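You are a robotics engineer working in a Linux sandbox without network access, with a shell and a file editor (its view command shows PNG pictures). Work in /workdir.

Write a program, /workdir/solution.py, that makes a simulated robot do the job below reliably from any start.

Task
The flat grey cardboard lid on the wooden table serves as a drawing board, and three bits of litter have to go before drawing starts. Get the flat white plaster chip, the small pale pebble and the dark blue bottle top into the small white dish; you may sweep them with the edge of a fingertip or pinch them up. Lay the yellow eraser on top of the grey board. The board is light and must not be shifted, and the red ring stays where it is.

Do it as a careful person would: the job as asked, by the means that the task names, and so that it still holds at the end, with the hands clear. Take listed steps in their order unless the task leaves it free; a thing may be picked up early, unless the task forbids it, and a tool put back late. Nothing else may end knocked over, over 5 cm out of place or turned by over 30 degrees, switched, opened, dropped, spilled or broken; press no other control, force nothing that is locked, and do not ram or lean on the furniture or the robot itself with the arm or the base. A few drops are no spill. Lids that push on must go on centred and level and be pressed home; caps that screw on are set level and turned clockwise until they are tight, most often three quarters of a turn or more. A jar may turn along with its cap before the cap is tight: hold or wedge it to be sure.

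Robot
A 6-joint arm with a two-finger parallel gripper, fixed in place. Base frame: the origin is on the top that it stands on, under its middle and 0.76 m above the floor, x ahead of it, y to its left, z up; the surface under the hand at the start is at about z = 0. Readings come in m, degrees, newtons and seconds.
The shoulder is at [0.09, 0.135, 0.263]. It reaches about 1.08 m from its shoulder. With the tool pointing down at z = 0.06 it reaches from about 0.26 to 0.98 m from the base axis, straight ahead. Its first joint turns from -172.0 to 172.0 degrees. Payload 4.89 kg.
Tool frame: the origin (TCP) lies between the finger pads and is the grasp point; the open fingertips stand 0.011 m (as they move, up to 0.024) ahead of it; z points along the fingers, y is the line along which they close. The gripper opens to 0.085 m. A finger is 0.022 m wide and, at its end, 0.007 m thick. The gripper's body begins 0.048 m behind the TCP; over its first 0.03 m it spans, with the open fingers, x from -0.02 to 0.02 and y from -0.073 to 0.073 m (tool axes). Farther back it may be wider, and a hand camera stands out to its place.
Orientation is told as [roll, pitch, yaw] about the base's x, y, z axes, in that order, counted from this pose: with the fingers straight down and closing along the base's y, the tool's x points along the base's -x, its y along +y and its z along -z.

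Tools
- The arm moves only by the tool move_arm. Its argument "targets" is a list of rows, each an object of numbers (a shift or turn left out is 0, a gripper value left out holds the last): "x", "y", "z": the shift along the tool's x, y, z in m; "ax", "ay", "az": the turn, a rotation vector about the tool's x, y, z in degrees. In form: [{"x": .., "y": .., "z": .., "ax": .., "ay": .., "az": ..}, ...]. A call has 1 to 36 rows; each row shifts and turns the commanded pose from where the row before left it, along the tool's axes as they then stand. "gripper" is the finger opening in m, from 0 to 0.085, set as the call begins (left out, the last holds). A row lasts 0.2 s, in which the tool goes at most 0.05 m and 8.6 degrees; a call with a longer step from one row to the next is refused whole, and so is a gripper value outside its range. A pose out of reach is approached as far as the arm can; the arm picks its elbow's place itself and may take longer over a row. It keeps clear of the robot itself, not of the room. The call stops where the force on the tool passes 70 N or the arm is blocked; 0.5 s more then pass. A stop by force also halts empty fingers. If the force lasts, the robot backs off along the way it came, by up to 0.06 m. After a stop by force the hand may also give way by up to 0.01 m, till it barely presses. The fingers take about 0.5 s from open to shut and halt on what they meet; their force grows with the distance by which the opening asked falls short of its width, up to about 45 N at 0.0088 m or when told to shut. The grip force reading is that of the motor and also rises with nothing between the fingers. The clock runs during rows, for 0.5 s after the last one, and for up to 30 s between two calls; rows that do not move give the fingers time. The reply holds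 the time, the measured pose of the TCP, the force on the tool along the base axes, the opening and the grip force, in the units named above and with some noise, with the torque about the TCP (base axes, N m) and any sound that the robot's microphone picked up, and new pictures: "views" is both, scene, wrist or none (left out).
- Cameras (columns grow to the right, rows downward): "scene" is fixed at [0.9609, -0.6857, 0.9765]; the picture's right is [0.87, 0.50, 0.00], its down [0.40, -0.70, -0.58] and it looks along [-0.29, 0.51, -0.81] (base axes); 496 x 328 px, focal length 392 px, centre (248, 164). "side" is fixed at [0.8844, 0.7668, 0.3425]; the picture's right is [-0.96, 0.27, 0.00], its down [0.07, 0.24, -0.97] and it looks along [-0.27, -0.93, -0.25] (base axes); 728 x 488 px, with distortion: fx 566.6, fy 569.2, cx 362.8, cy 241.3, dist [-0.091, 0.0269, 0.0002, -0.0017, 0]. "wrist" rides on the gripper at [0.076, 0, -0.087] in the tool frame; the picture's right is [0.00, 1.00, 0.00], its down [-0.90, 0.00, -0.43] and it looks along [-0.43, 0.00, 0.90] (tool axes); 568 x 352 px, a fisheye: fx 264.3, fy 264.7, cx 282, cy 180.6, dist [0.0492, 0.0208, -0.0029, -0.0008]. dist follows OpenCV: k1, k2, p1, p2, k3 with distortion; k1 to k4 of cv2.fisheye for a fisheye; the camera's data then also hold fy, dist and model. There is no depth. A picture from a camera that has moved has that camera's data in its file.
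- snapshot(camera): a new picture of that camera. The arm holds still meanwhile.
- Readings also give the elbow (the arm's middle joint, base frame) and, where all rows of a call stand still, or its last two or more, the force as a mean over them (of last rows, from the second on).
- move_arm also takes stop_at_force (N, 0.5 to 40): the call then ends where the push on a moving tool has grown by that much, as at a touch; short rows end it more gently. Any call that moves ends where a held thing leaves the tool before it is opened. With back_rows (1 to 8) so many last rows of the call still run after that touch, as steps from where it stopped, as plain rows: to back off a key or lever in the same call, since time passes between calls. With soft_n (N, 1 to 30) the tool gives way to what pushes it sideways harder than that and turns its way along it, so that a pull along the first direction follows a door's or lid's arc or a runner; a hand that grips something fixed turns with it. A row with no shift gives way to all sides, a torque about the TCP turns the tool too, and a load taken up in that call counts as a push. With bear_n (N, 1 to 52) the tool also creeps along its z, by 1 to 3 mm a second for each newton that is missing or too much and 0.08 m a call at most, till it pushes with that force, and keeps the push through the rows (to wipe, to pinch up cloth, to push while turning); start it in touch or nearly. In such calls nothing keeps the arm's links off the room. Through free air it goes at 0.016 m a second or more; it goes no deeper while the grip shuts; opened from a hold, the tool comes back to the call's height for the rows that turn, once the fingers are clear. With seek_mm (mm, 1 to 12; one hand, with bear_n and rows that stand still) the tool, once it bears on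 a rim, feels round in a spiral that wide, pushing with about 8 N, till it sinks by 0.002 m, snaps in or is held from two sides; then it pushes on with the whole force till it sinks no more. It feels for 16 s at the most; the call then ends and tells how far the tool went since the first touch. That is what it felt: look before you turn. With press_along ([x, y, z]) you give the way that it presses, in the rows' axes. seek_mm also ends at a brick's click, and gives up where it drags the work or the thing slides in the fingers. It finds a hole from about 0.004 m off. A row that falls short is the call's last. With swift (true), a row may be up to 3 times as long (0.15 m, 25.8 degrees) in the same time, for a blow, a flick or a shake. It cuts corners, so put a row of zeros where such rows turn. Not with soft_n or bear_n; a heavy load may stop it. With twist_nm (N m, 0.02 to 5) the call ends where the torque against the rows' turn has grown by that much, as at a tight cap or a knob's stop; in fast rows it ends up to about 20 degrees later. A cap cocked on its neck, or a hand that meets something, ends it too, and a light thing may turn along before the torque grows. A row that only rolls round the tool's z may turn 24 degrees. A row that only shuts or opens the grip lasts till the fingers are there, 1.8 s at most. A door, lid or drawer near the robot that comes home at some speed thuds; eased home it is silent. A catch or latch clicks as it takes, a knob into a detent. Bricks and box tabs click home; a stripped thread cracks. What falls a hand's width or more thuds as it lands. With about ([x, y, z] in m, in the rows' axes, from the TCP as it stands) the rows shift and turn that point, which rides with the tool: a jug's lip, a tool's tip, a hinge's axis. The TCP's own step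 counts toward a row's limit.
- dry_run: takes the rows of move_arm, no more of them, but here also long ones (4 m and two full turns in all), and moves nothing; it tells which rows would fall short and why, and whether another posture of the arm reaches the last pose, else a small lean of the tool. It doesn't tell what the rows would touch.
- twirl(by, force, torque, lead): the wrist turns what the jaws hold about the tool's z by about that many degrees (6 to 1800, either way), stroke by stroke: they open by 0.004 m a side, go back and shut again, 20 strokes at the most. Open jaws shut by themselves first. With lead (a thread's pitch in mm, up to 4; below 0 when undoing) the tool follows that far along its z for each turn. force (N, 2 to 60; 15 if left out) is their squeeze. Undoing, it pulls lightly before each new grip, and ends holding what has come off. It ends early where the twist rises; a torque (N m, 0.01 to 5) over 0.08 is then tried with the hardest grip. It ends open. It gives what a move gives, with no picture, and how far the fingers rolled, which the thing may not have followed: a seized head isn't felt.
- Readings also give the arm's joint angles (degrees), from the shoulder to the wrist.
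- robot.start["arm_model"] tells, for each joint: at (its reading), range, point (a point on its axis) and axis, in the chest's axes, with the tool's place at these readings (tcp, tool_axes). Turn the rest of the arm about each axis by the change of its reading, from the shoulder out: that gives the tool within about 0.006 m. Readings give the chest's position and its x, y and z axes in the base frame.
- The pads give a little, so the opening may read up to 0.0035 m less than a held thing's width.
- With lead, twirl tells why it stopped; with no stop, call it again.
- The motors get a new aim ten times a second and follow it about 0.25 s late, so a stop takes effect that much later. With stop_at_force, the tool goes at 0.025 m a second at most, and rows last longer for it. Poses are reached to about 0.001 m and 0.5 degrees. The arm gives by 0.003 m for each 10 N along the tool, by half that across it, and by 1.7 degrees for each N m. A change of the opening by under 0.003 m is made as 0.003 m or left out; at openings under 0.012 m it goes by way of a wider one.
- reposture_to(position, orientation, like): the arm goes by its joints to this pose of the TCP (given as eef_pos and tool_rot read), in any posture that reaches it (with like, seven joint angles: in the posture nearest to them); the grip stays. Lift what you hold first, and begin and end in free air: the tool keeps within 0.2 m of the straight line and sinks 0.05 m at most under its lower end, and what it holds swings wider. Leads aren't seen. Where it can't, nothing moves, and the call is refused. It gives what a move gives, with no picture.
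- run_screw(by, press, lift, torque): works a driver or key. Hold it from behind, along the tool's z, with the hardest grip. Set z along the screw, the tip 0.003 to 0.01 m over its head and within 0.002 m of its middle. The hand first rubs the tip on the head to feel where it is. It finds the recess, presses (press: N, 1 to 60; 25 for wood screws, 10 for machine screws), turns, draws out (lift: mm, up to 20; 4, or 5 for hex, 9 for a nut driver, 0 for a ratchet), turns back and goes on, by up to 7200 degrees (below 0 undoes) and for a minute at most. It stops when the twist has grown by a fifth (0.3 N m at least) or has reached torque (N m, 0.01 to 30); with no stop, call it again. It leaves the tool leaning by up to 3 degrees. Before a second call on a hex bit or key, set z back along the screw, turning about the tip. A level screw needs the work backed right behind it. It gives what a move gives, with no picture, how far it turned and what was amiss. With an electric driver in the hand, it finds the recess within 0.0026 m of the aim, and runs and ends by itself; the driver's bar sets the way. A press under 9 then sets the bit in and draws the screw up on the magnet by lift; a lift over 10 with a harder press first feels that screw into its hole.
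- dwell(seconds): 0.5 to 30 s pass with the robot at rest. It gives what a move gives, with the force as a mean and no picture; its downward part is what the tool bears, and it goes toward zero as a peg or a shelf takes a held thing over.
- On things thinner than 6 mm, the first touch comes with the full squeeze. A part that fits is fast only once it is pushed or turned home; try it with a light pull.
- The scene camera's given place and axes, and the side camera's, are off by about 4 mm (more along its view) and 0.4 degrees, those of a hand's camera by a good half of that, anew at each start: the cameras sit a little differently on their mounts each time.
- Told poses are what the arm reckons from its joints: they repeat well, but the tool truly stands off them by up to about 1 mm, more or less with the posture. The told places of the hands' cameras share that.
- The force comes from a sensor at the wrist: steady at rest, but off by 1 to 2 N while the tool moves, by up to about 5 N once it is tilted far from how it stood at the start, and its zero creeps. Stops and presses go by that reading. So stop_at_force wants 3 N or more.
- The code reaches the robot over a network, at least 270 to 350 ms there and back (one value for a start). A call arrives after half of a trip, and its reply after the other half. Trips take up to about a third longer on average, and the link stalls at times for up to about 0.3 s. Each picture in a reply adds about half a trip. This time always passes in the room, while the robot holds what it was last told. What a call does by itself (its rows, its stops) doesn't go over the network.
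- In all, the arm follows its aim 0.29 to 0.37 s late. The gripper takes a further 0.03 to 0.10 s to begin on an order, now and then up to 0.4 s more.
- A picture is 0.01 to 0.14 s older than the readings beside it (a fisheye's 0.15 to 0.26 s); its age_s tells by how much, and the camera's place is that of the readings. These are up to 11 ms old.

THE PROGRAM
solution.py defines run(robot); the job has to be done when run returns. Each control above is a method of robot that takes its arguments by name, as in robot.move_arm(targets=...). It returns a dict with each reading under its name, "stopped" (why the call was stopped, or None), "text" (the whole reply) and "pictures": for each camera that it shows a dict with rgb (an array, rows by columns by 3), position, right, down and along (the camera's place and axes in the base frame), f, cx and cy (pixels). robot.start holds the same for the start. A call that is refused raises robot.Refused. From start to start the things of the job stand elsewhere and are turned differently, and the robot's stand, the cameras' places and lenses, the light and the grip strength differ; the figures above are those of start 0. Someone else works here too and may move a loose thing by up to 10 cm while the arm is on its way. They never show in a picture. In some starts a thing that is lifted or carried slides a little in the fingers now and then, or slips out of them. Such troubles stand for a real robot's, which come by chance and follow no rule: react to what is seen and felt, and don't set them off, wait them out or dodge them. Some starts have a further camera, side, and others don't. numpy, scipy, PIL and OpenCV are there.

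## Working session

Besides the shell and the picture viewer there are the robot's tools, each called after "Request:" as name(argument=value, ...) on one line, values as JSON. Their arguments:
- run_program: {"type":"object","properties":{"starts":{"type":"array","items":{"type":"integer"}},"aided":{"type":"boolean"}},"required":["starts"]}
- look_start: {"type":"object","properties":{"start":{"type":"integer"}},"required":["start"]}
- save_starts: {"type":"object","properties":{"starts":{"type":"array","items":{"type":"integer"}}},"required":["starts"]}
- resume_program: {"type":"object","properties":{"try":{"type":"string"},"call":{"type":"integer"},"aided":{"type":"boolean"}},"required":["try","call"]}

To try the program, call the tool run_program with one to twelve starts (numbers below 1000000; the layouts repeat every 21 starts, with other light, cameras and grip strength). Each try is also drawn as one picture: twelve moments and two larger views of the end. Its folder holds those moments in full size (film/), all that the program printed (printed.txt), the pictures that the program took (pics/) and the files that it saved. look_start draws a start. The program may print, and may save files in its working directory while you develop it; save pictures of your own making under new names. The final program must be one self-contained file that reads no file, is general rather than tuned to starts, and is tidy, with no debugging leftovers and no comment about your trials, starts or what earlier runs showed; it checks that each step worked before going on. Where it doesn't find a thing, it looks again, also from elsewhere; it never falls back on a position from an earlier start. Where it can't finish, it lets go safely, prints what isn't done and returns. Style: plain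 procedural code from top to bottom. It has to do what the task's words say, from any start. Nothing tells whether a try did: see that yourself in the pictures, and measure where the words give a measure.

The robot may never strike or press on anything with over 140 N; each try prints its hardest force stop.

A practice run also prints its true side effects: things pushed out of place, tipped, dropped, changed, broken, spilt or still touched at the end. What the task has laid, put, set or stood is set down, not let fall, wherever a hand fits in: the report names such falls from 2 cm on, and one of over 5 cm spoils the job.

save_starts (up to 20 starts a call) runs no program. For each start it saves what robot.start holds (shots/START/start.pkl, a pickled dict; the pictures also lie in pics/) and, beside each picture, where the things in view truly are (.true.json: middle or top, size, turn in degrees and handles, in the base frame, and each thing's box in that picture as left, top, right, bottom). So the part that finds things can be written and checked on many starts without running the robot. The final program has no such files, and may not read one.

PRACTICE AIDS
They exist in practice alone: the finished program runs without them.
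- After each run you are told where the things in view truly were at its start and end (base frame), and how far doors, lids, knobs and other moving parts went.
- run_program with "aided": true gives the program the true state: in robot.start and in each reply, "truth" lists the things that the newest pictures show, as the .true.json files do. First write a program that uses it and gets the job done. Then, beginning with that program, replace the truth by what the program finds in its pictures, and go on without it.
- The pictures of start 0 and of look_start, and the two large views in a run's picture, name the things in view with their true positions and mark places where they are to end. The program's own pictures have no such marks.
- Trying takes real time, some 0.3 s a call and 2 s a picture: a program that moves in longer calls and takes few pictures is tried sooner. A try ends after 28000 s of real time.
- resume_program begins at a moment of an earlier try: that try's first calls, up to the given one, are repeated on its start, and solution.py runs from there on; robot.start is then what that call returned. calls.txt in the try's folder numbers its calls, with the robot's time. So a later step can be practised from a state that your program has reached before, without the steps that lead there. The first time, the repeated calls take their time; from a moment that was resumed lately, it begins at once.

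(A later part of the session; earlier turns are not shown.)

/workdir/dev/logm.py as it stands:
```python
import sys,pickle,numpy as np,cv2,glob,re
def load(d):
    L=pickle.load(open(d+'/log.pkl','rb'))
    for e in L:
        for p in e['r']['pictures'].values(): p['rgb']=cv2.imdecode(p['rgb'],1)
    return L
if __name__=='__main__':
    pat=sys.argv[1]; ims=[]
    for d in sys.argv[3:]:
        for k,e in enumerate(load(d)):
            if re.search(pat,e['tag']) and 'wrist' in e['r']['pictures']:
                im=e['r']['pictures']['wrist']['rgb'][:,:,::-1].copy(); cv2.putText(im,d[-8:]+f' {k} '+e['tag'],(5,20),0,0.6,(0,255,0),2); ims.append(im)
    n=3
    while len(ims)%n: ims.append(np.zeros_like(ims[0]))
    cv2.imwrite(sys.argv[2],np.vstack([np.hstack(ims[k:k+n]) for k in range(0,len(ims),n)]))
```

```bash
cd /workdir && cat dev/prog.py
```

```text
"""Pinch three bits of litter off the drawing board into the dish, then lay the eraser on the board.

The scene camera tells roughly where things are, the wrist camera fixes each place just before the
hand goes there, and every height is felt by a light touch. Lengths are in metres, angles in degrees.
"""
import cv2
import numpy as np
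from scipy.spatial.transform import Rotation

CHIP, PEBBLE, CAP, ERASER = 'plaster chip', 'pebble', 'bottle top', 'eraser'
BOARD, DISH, RING = 'board', 'dish', 'ring'
LITTER = (CHIP, PEBBLE, CAP)

# Length, width and height of the things.
SIZE = {CHIP: (0.039, 0.019, 0.005), PEBBLE: (0.030, 0.016, 0.011), CAP: (0.028, 0.028, 0.011),
        ERASER: (0.035, 0.018, 0.010), BOARD: (0.275, 0.220, 0.028), DISH: (0.110, 0.110, 0.024)}
BOARD_TOP, DISH_RIM, DISH_RADIUS = SIZE[BOARD][2], SIZE[DISH][2], SIZE[DISH][0] / 2
DISH_FLOOR, DISH_FLOOR_RADIUS = 0.008, 0.030

# How far over a thing's underside the fingertips take it.
GRIP_HEIGHT = {CHIP: 0.0012, PEBBLE: 0.0025, CAP: 0.004, ERASER: 0.002}

# The hand is steered by its pinch point, where the shut fingertips end.
PINCH = 0.0243
FINGERS_DOWN = np.diag([-1.0, 1.0, -1.0])
OPEN, SQUEEZE, FINGER_WIDTH, FINGER_THICKNESS = 0.085, 0.005, 0.022, 0.007
CARRY_HEIGHT, TRAVEL_HEIGHT, PARK_HEIGHT = 0.052, 0.09, 0.22
MOST_ROWS = 36

# The arm: first axis, shoulder height, sideways offset, wrist links, and the stretch it is held to.
FIRST_AXIS, SHOULDER_HEIGHT, ARM_OFFSET = np.array([0.06, 0.0]), 0.263, 0.133
WRIST_LINK, HAND_LINK, STRETCH = 0.0997, 0.242 + PINCH, 0.805
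NEAREST, FARTHEST = 0.24, 1.04

ATTEMPTS = 6


# ---------------------------------------------------------------- geometry

def unit(angle):
    return np.array([np.cos(np.radians(angle)), np.sin(np.radians(angle))])


def wrap(angle, about=0.0, period=180.0):
    return about + (angle - about + period / 2) % period - period / 2


def outward(xy):
    """The direction from the arm's first axis to a place."""
    return np.degrees(np.arctan2(xy[1] - FIRST_AXIS[1], xy[0] - FIRST_AXIS[0]))


def distance(a, b):
    return float(np.hypot(a[0] - b[0], a[1] - b[1]))


def shape(kind, centre=(0.0, 0.0), angle=0.0, **more):
    """A thing's outline seen from above, with its length along the angle."""
    return {'kind': kind, 'centre': np.array(centre[:2], float), 'angle': float(angle), 'ground': 0.0,
            'length': SIZE[kind][0], 'width': SIZE[kind][1], **more}


def outside(thing, points):
    """How far points lie outside a thing's outline; negative inside."""
    corner = 0.0 if thing['kind'] in (BOARD, ERASER) else thing['width'] / 2
    offset = np.asarray(points)[..., :2] - thing['centre']
    along = np.abs(offset @ unit(thing['angle'])) - thing['length'] / 2 + corner
    across = np.abs(offset @ unit(thing['angle'] + 90)) - thing['width'] / 2 + corner
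    beyond = np.hypot(np.maximum(along, 0), np.maximum(across, 0))
    return beyond + np.minimum(np.maximum(along, across), 0) - corner


def square_grid(half, cell):
    steps = np.arange(-round(half / cell), round(half / cell) + 1) * cell
    return np.stack(np.meshgrid(steps, steps), -1)


def finger_points(yaw, opening):
    """The fingertips' footprint around the pinch point."""
    return np.array([along * unit(yaw) + side * (opening / 2 + depth) * unit(yaw + 90)
                     for along in np.linspace(-FINGER_WIDTH / 2, FINGER_WIDTH / 2, 5)
                     for side in (-1, 1) for depth in (0, FINGER_THICKNESS)])


def tip_length(opening):
    """How far the fingertips stand ahead of the TCP; they swing forward as they close."""
    return np.sqrt(0.0575 ** 2 - (opening / 2 - 0.0055) ** 2) - 0.033


def tool_pose(reading):
    turn = Rotation.from_euler('xyz', reading['tool_rot'], degrees=True)
    return np.array(reading['eef_pos']), turn.as_matrix() @ FINGERS_DOWN


def pose_for(point, yaw):
    """TCP and tool axes for a pinch point: fingers down, leaning outward only as much as the reach needs."""
    plane = np.sqrt(max(distance(point, FIRST_AXIS) ** 2 - ARM_OFFSET ** 2, 0.0))
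    for lean in np.radians(np.arange(0, 30, 0.5)):
        out = plane - HAND_LINK * np.sin(lean) - WRIST_LINK * np.cos(lean)
        up = point[2] + HAND_LINK * np.cos(lean) - WRIST_LINK * np.sin(lean) - SHOULDER_HEIGHT
        if np.hypot(out, up) < STRETCH:
            break
    hinge = unit(outward(point) - np.degrees(np.arctan2(ARM_OFFSET, plane)) - 90)
    turn = Rotation.from_rotvec(lean * np.array([*hinge, 0])) * Rotation.from_euler('z', yaw, degrees=True)
    axes = turn.as_matrix() @ FINGERS_DOWN
    return point - PINCH * axes[:, 2], axes


# ---------------------------------------------------------------- pictures

def project(picture, points):
    """Pixel columns and rows of base-frame points; -1 for points behind the camera."""
    offset = points - picture['position']
    x, y, z = (offset @ picture[axis] for axis in ('right', 'down', 'along'))
    if picture.get('model') == 'fisheye':
        radius = np.hypot(x, y) + 1e-9
        angle = np.arctan2(radius, z)
        scale = angle * np.polyval([*picture['dist'][::-1], 1], angle ** 2) / radius
    else:
        scale = 1 / np.maximum(z, 1e-6)
    column = picture['cx'] - 0.5 + picture['f'] * x * scale
    row = picture['cy'] - 0.5 + picture.get('fy', picture['f']) * y * scale
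    return np.where(z > 0.01, np.stack([column, row]), -1).astype(np.float32)


def at_height(picture, xy, z_from, z_to):
    """Where the line of sight through a point at one height meets another height."""
    eye = picture['position']
    return eye[:2] + (xy - eye[:2]) * (eye[2] - z_to) / (eye[2] - z_from)


def clear_pixels(picture, reading):
    """Mask of the wrist camera's pixels that show neither the hand, its load nor the lens's dark corners."""
    rows, columns = np.indices(picture['rgb'].shape[:2])
    clear = (np.hypot(columns - picture['cx'], rows - picture['cy']) < 1.15 * picture['f']).astype(np.uint8)
    position, axes = tool_pose(reading)
    inner, tip = reading['grip_width'] / 2 - 0.004, tip_length(reading['grip_width']) + 0.003
    parts = [(0.022, -0.075, 0.075, -0.065, -0.045)]
    if reading['grip_width'] < OPEN / 2:
        parts.append((0.022, -inner - 0.004, inner + 0.004, -0.045, tip))
    for side in (-1, 1):
        parts.append((0.014, side * inner, side * (inner + 0.018), tip - 0.045, tip))
        parts.append((0.022, side * inner, side * 0.080, -0.065, tip - 0.036))
    for x, y0, y1, z0, z1 in parts:
        box = np.stack(np.meshgrid([-x, x], np.linspace(y0, y1, 5), [z0, z1]), -1).reshape(-1, 3)
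        pixels = project(picture, position + box @ axes.T).T
        cv2.fillConvexPoly(clear, cv2.convexHull(pixels.astype(np.int32)), 0)
    return clear


def picture_of(reading, camera, mount_error=(0.0, 0.0, 0.0)):
    picture = dict(reading['pictures'][camera])
    picture['clear'] = np.ones(picture['rgb'].shape[:2], np.uint8)
    if camera == 'wrist':
        picture['position'] = picture['position'] - tool_pose(reading)[1] @ mount_error
        picture['clear'] = clear_pixels(picture, reading)
    return picture


def top_view(picture, centre, half, z, cell):
    """The picture redrawn as a map of the level plane at height z.

    'light' is the logarithm of green; 'red' and 'blue' are those of red and of blue over green."""
    xy = square_grid(half, cell) + centre[:2]
    columns, rows = project(picture, np.dstack([xy, np.full(xy.shape[:2], z)]))
    rgb = cv2.GaussianBlur(picture['rgb'].astype(np.float32), (0, 0), 0.7)
    rgb = cv2.remap(rgb, columns, rows, cv2.INTER_LINEAR, borderMode=cv2.BORDER_REPLICATE)
    red, green, blue = np.log(rgb + 4).transpose(2, 0, 1)
    seen = cv2.remap(picture['clear'], columns, rows, cv2.INTER_NEAREST) > 0
    return {'xy': xy, 'cell': cell, 'seen': seen, 'light': green, 'red': red - green, 'blue': blue - green}


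def slide(values, kernel):
    return cv2.filter2D(values.astype(np.float32), -1, kernel.astype(np.float32), borderType=cv2.BORDER_CONSTANT)


def share_seen(view, stencil):
    return slide(view['seen'], stencil / stencil.sum())


def mean_under(view, values, stencil):
    """Mean of the seen values under a stencil laid on each cell."""
    return slide(values * view['seen'], stencil / stencil.sum()) / np.maximum(share_seen(view, stencil), 0.05)


def spread_under(view, values, stencil):
    return np.sqrt(np.maximum(mean_under(view, values ** 2, stencil) - mean_under(view, values, stencil) ** 2, 0))


def edge_directions(view, values):
    """Which way the values rise at each cell, as a vector whose length nears 1 at a clear edge."""
    smooth = cv2.GaussianBlur(values, (0, 0), max(0.0015 / view['cell'], 0.7))
    slope_y, slope_x = np.gradient(smooth, view['cell'])
    strength = np.hypot(slope_x, slope_y) + 10
    return slope_x / strength, slope_y / strength


def morph(view, values, operation, diameter):
    size = 2 * max(round(diameter / view['cell'] / 2), 1) + 1
    values = values.astype(np.uint8) if values.dtype == bool else values
    return cv2.morphologyEx(values, operation, cv2.getStructuringElement(cv2.MORPH_ELLIPSE, (size, size)))


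def best_matches(view, kind, scores, angles, least):
    """Up to three separate peaks of the score maps (one map for each angle), best first."""
    best, which, found = np.max(scores, 0), np.argmax(scores, 0), []
    while best.max() > least and len(found) < 3:
        cell = np.unravel_index(best.argmax(), best.shape)
        found.append(shape(kind, view['xy'][cell], angles[which[cell]], score=float(best[cell])))
        best[np.linalg.norm(view['xy'] - view['xy'][cell], axis=-1) < SIZE[kind][1]] = -1
    return found


def is_wood(view):
    return view['red'] > np.clip(0.3 + 0.25 * (view['light'] - 4.6), 0.22, 0.5)


def is_grey(view):
    return np.exp(-((view['red'] - 0.11) / 0.14) ** 4 - (view['blue'] / 0.1) ** 4
                  - ((view['light'] - 4.55) / 0.65) ** 4)


# ---------------------------------------------------------------- finding things in a picture

def match_board(picture, centre, half, cell, angles, least):
    view = top_view(picture, centre, half, BOARD_TOP, cell)
    grey, points, scores = is_grey(view), square_grid(0.18, cell), []
    edges = [edge_directions(view, values) for values in (view['light'], 2 * view['red'])]
    for angle in angles:
        gap = outside(shape(BOARD, angle=angle), points)
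        outline = 0
        for normal, size in zip((unit(angle), unit(angle + 90)), SIZE[BOARD]):
            crossing = np.max([np.abs(x * normal[0] + y * normal[1]) for x, y in edges], 0)
            sides = (np.abs(gap) < cell) & (np.abs(points @ normal) > size / 2 - cell)
            outline += mean_under(view, crossing, sides) / 2
        face = mean_under(view, grey, gap < 0) * np.minimum(share_seen(view, gap < 0) / 0.7, 1)
        scores.append(face * outline / (1 + (spread_under(view, view['red'], gap < -0.012) / 0.05) ** 2))
    return best_matches(view, BOARD, scores, angles, least)


def find_boards(picture, centre, half):
    """Even grey rectangles of the board's size."""
    found = []
    for rough in match_board(picture, centre, half + 0.15, 0.008, np.arange(0, 180, 6), 0.1):
        found += match_board(picture, rough['centre'], 0.22, 0.003, rough['angle'] + np.arange(-6, 7, 1.5), 0.28)[:1]
    return found


def find_dishes(picture, centre, half):
    """Even white discs of the dish's size with a round rim."""
    cell = max(half / 250, 0.001)
    view = top_view(picture, centre, half + DISH_RADIUS, DISH_RIM, cell)
    rise_x, rise_y = edge_directions(view, view['light'] - 2 * view['red'])
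    strength = np.hypot(rise_x, rise_y) * view['seen']
    points = square_grid(DISH_RADIUS + 0.006, cell)
    radius = np.linalg.norm(points, axis=-1)
    # Tripled angles reward only those edges that face the middle closely.
    rising, inward = 3 * np.arctan2(rise_y, rise_x), 3 * np.arctan2(-points[..., 1], -points[..., 0])
    roundness = []
    for size in DISH_RADIUS * np.array([0.96, 1.0, 1.04]):
        rim = np.exp(-((radius - size) / cell) ** 2)
        facing = sum(slide(strength * wave(rising), rim * wave(inward)) for wave in (np.cos, np.sin))
        roundness.append(facing / rim.sum() / np.maximum(share_seen(view, rim), 0.7))
    wall = (radius > DISH_FLOOR_RADIUS + 0.004) & (radius < DISH_RADIUS - 0.008)
    white = (np.abs(view['red'] - 0.1) < 0.18) & (np.abs(view['blue'] + 0.13) < 0.17) & (view['light'] > 4.4)
    whiteness = mean_under(view, white, wall) ** 2 / (1 + (spread_under(view, view['red'], wall) / 0.1) ** 2)
    return best_matches(view, DISH, [np.max(roundness, 0) * whiteness], [0], 0.35)


def patches(view, mask, least_area):
    """The convex outlines of a mask's patches, each as a mask."""
    hulls = map(cv2.convexHull, cv2.findContours(mask, cv2.RETR_EXTERNAL, cv2.CHAIN_APPROX_SIMPLE)[0])
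    return [cv2.fillConvexPoly(np.zeros_like(mask), hull, 1) for hull in hulls
            if least_area < cv2.contourArea(hull) * view['cell'] ** 2 < 0.002]


def coloured_patches(view):
    """Patches in the colours of the small things, as pairs of kind and mask."""
    light, red, blue = view['light'], view['red'], view['blue']
    raised = morph(view, light + blue / 2, cv2.MORPH_TOPHAT, 0.03) > 0.3
    pale = raised & (red < 0.3) & (blue < 0.02) & (blue > -0.45) & (light > 4.5)
    pale = morph(view, pale & view['seen'], cv2.MORPH_OPEN, 0.002)
    found = []
    for body in patches(view, pale, 0.00035):
        core = morph(view, body, cv2.MORPH_ERODE, 0.005) > 0
        if core.any() and light[core].std() < 0.1:
            found.append((CHIP, body))
            pale[body > 0] = 0
    yellow = np.clip(40 * (light - 2.5 * red - blue), 0, 255).astype(np.uint8)
    usual = cv2.medianBlur(yellow, 2 * round(0.035 / view['cell']) + 1)
    masks = {PEBBLE: pale > 0,
             CAP: (blue > 0.03 + 0.4 * np.maximum(red, 0.1)) & (light < 4.9),
             ERASER: (yellow > usual + 22.0) & (blue < -0.55) & (red < 0.55),
             RING: (red > 0.5) & (red + blue > 0.4)}
    for kind, mask in masks.items():
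        mask = morph(view, morph(view, mask & view['seen'], cv2.MORPH_OPEN, 0.002), cv2.MORPH_CLOSE, 0.007)
        found += [(kind, body) for body in patches(view, mask, 0.00012)]
    return found


def find_small_things(picture, centre, half, board, dish):
    """Small things with the height that they lie at, and a score for their size and surroundings."""
    plane = 0.005
    view = top_view(picture, centre, half, plane, max(half / 400, 0.0007))
    over_board = outside(board, at_height(picture, view['xy'], plane, BOARD_TOP + 0.005))
    over_dish = outside(dish, at_height(picture, view['xy'], plane, DISH_RIM))
    over_table = (over_board > 0.005) & (over_dish > 0.005)
    wood, grey, things = is_wood(view), is_grey(view), []
    for kind, body in coloured_patches(view):
        gap = cv2.distanceTransform(1 - body, cv2.DIST_L2, 3) * view['cell']
        around = (gap > 0.004) & (gap < 0.015) & view['seen']
        if over_board[body > 0].mean() < 0:
            ground, backing = BOARD_TOP, grey[around & (over_board < 0)]
        elif over_dish[body > 0].mean() < 0:
            ground, backing = DISH_FLOOR, np.array([kind == ERASER])
        else:
            ground, backing = 0.0, wood[around & over_table]
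        points = at_height(picture, view['xy'][body > 0], plane, ground + 0.005)
        long_axis = np.linalg.eigh(np.cov(points.T))[1][:, 1]
        angle = np.degrees(np.arctan2(long_axis[1], long_axis[0]))
        thing = {'kind': kind, 'centre': points.mean(0), 'angle': angle, 'ground': ground, 'score': 0.0,
                 'length': np.ptp(points @ unit(angle)), 'width': np.ptp(points @ unit(angle + 90))}
        if kind in SIZE and backing.size and backing.mean() > 0.55:
            length, width, _ = SIZE[kind]
            misfit = (np.log(thing['length'] / length) / 0.45) ** 2 + (np.log(thing['width'] / width) / 0.7) ** 2
            thing['score'] = backing.mean() * np.exp(-misfit)
        things.append(thing)
    return things


def dish_contents(picture, dish):
    """The bits of litter that lie in the dish, by name."""
    plane, cell = DISH_FLOOR + 0.006, 0.001
    view = top_view(picture, dish['centre'], DISH_RADIUS + 0.01, plane, cell)
    view['seen'] &= outside(dish, at_height(picture, view['xy'], plane, DISH_RIM)) < -0.004
    if not view['seen'].any():
        return {}
    light = view['light'] - np.median(view['light'][view['seen']])
    tint = np.median(view['blue'][view['seen']]) - view['blue']
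    contents = {}
    dark_blue = morph(view, (tint < -0.08) & (light < -0.4) & view['seen'], cv2.MORPH_CLOSE, 0.007)
    for body in sorted(patches(view, dark_blue, 0.0002), key=np.sum)[-1:]:
        contents[CAP] = shape(CAP, view['xy'][body > 0].mean(0))
        view['seen'] &= morph(view, body, cv2.MORPH_DILATE, 0.003) == 0
    speckle = np.abs(light - cv2.GaussianBlur(light, (0, 0), 0.002 / cell))
    creamy = np.clip(tint, -0.04, 0.07) + 0.15 * light
    points, angles = square_grid(0.024, cell), np.arange(0, 180, 15)
    scores = {PEBBLE: [], CHIP: []}
    for angle in angles:
        body = outside(shape(PEBBLE, angle=angle), points) < -0.002
        scores[PEBBLE].append(slide(np.minimum(speckle, 0.15) * (tint > 0) * view['seen'], body / body.sum()))
        gap = outside(shape(CHIP, angle=angle), points)
        across = points @ unit(angle + 90)
        flanks = [mean_under(view, creamy, (gap > 0) & (gap < 0.004) & (side * across > 0)) for side in (-1, 1)]
        contrast = mean_under(view, creamy, gap < -0.003) - np.max(flanks, 0)
        even = (spread_under(view, light, gap < -0.004) < 0.1) & (share_seen(view, gap < -0.003) > 0.7)
        scores[CHIP].append(contrast * even)
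    for name, least in ((PEBBLE, PEBBLE_LEAST), (CHIP, CHIP_LEAST)):
        for thing in best_matches(view, name, scores[name], angles, least)[:1]:
            contents[name] = thing
    return contents
PEBBLE_LEAST=CHIP_LEAST=0
```

```bash
cd /workdir && cat dev/aided1.py && ls dev runs && cat dev/data.py
```

```text
import numpy as np, cv2, pickle
from scipy.spatial.transform import Rotation as Rot
import builtins
def print(*a):
    with open('dbg.txt','a') as f: builtins.print(*a,file=f)
    if str(a[0]).startswith(('MOVED','LOST')): builtins.print(*a, S['r']['time'], S['r']['stopped'])
DOWN = np.diag([-1.0, 1.0, -1.0])
TIP = 0.0243
S = {'log': []}
def note(r, tag=''):
    S['r'] = r
    for t in r.get('truth', []) or []:
        S.setdefault('T', {})[t['name']] = t
    if r.get('pictures'):
        S['log'].append(dict(tag=tag, r={k: v for k, v in r.items()}, T=dict(S['T'])))
    return r
def pose():
    r = S['r']
    R = Rot.from_euler('xyz', r['tool_rot'], degrees=True).as_matrix() @ DOWN
    return np.array(r['eef_pos']), R
def tip(w):
    return 0.011 + np.sqrt(0.0575**2 - (0.037 - (0.085 - w) / 2)**2) - 0.044
def near(a, ref, per=180):
    return ref + (a - ref + per / 2) % per - per / 2
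def radial(p): return np.degrees(np.arctan2(p[1], p[0] - 0.06))
def hand(p, yaw):
    d = np.array([p[0] - 0.06, p[1]]); rho = np.sqrt(d @ d - 0.133**2)
    for lean in np.radians(np.arange(0, 30, 0.5)):
        a = rho - 0.266 * np.sin(lean) - 0.0997 * np.cos(lean)
        b = p[2] + 0.266 * np.cos(lean) - 0.0997 * np.sin(lean) - 0.263
        if np.hypot(a, b) < 0.805: break
    az = np.arctan2(d[1], d[0]) - np.arctan2(0.133, rho)
    R = Rot.from_rotvec(lean * np.array([np.sin(az), -np.cos(az), 0])).as_matrix() @ Rot.from_euler('z', yaw, degrees=True).as_matrix() @ DOWN
    return np.array(p) - TIP * R[:, 2], R
def go(robot, p, yaw, step=0.04, tag='', **kw):
    p = np.array(p, float)
    P, R = S['cmd']
    p0 = P + TIP * R[:, 2]; y0 = np.degrees(np.arctan2(-R[0, 1], R[1, 1])); y0 = near(y0, radial(p0), 360)
    n = int(max(1, np.ceil(np.linalg.norm(p - p0) / step), np.ceil(abs(yaw - y0) / 7)))
    rows = []
    for k in range(1, n + 1):
        P1, R1 = hand(p0 + (p - p0) * k / n, y0 + (yaw - y0) * k / n)
        rows.append(dict(zip(('x', 'y', 'z', 'ax', 'ay', 'az'), map(float, [*(R.T @ (P1 - P)), *Rot.from_matrix(R.T @ R1).as_rotvec(degrees=True)]))))
        P, R = P1, R1
    while rows:
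        k = dict(kw)
        if len(rows) > 36: k.pop('views', None)
        r = note(robot.move_arm(targets=rows[:36], **k), tag); rows = rows[36:]
        if r['stopped']: break
    Pm, Rm = pose()
    S['cmd'] = (Pm, Rm)
    print('go', tag, np.round(p, 4), round(yaw, 1), kw, 'err', np.round((Pm - P) * 1000, 1), np.round(Rot.from_matrix(Rm @ R.T).as_rotvec(degrees=True), 1), 'F', r['wrist_force'], 'w', r['grip_width'], r['gripper_force'], (r['stopped'] or '')[:150], 't', r['time'])
    return r
def grip(robot, w, n=1, tag='', **kw):
    r = note(robot.move_arm(targets=[{}] * n, gripper=w, **kw), tag)
    print('grip', w, '->', r['eef_pos'], 'F', r['wrist_force'], 'w', r['grip_width'], r['gripper_force'], r['stopped'], 't', r['time'])
    return r
def tipz():
    P, R = pose(); return (P + tip(S['r']['grip_width']) * R[:, 2])[2]
def here():
    P, R = S['cmd']; return P + TIP * R[:, 2]
def C(n): return np.array(S['T'][n]['centre'])
def pick(robot, name, w):
    for attempt in range(4):
        for h in (0.11, 0.04, 0.04, 0.04):
            c = C(name); z = max(S['T'][name]['foot_top_z'][0], 0); z = 0.028 if z > 0.02 else 0.008 if z > 0.002 else 0
            yaw = near(S['T'][name]['yaw'] + 90, radial(c)) if name != 'bottle top' else radial(c)
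            go(robot, [c[0], c[1], max(z + h, 0.05)], yaw, gripper=0.085, views='wrist', tag=f'look {name} {h}')
            if h < 0.1 and np.linalg.norm(C(name) - c) < 0.003: break
            if np.linalg.norm(C(name) - c) > 0.003: print('MOVED', name, c, C(name))
        go(robot, [c[0], c[1], z + 0.018], yaw, step=0.01, gripper=w + 0.022)
        go(robot, [c[0], c[1], z - 0.005], yaw, step=0.001, stop_at_force=3)
        zt = tipz(); print('touch', zt)
        go(robot, [c[0], c[1], zt + {'pebble': 0.0025, 'bottle top': 0.004, 'eraser': 0.002}.get(name, 0.0012)], yaw)
        r = grip(robot, w - 0.005)
        r = go(robot, [c[0], c[1], 0.047], yaw, step=0.008, views='wrist', tag=f'lifted {name}')
        if r['gripper_force'] > 8: return yaw
        print('LOST at lift')
def run(robot):
    try: job(robot)
    finally:
        for e in S['log']:
            for p in e['r']['pictures'].values(): p['rgb'] = cv2.imencode('.png', p['rgb'])[1]
        pickle.dump(S['log'], open('log.pkl', 'wb'))
def job(robot):
    note(robot.start, 'start'); S['cmd'] = pose()
    b = C('shoe box lid')
    go(robot, [b[0], b[1], 0.22], radial(b), views='both', tag='board')
    d = C('trinket dish')
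    go(robot, [d[0], d[1], 0.13], radial(d), views='wrist', tag='dish')
    for name, w, off, turn in (('plaster chip', 0.019, (0, -0.014), 0), ('pebble', 0.016, (-0.015, 0.013), 90), ('bottle top', 0.028, (0.012, 0.014), 0), ('eraser', 0.018, None, 0)):
        for attempt in range(3):
            p = here(); go(robot, [p[0], p[1], 0.12], radial(p))
            yaw = pick(robot, name, w)
            if off:
                d = C('trinket dish'); a = np.radians(radial(d)); u = np.array([np.cos(a), np.sin(a)])
                v = d[:2] + 0.03 * u
                r = go(robot, [v[0], v[1], 0.047], radial(d), step=0.025, views='wrist', tag=f'carry {name}')
                if r['gripper_force'] < 8: print('LOST'); note(robot.snapshot(camera='scene'), 'lost'); continue
                if np.linalg.norm(C('trinket dish') - d) > 0.003: print('MOVED dish', d, C('trinket dish'))
                d = C('trinket dish'); q = d[:2] + off[0] * u + off[1] * np.array([-u[1], u[0]]); yaw = radial(d) + turn; z = 0.008
            else:
                q = C('shoe box lid')[:2]; z = 0.028; yaw = radial(q)
            r = go(robot, [q[0], q[1], 0.047], yaw, step=0.025, views='wrist', tag=f'over {name}')
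            if r['gripper_force'] < 8: print('LOST'); note(robot.snapshot(camera='scene'), 'lost'); continue
            go(robot, [q[0], q[1], z + 0.016], yaw, step=0.01)
            go(robot, [q[0], q[1], z - 0.004], yaw, step=0.001, stop_at_force=3)
            print('touch', tipz())
            p = here(); go(robot, p + [0, 0, 0.002], yaw)
            grip(robot, S['r']['grip_width'] + 0.005)
            go(robot, [q[0], q[1], 0.06], yaw, step=0.01)
            q = d if off else q
            go(robot, [q[0], q[1], 0.10], radial(q), gripper=0.085, views='wrist', tag=f'check {name}')
            break
    go(robot, [q[0], q[1], 0.22], radial(q), views='both', tag='end')
dev:
aided1.py
base.py
base2.py
data.py
fp.pkl
logm.py
m1.png
m2.png
m3.png
mont.py
pm.py
prog.py
stats.py
t_big.py
t_dish.py
t_er.py
t_fp.py
t_small.py
t_small2.py
vis0.py
vision.py

runs:
003_start2
010_start0
010_start1
010_start19
010_start3
010_start4
010_start5
011_start10
011_start11
011_start12
011_start13
011_start14
011_start15
011_start6
011_start7
011_start8
011_start9
import pickle,json,glob,numpy as np,cv2,os,sys
sys.path.insert(0,'/workdir/dev')
from logm import load
from scipy.spatial.transform import Rotation as Rot
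_L={}
def layout(i):
    k=i%21
    if k not in _L:
        T={}
        for j in range(k,160,21):
            for f in glob.glob(f'/workdir/shots/{j}/pics/*.true.json'):
                for t in json.load(open(f))['things']: T[t['name']]=t
        _L[k]=T
    return _L[k]
def starts(ids=None):
    for i in (ids if ids is not None else sorted(int(os.path.basename(d)) for d in glob.glob('/workdir/shots/*'))):
        yield i,pickle.load(open(f'/workdir/shots/{i}/start.pkl','rb')),layout(i)
def logs(pat='runs/*'):
    for d in sorted(glob.glob('/workdir/'+pat)):
        if os.path.exists(d+'/log.pkl'):
            for k,e in enumerate(load(d)):
                yield f'{os.path.basename(d)}:{k}',e['tag'],e['r'],e['T']
```

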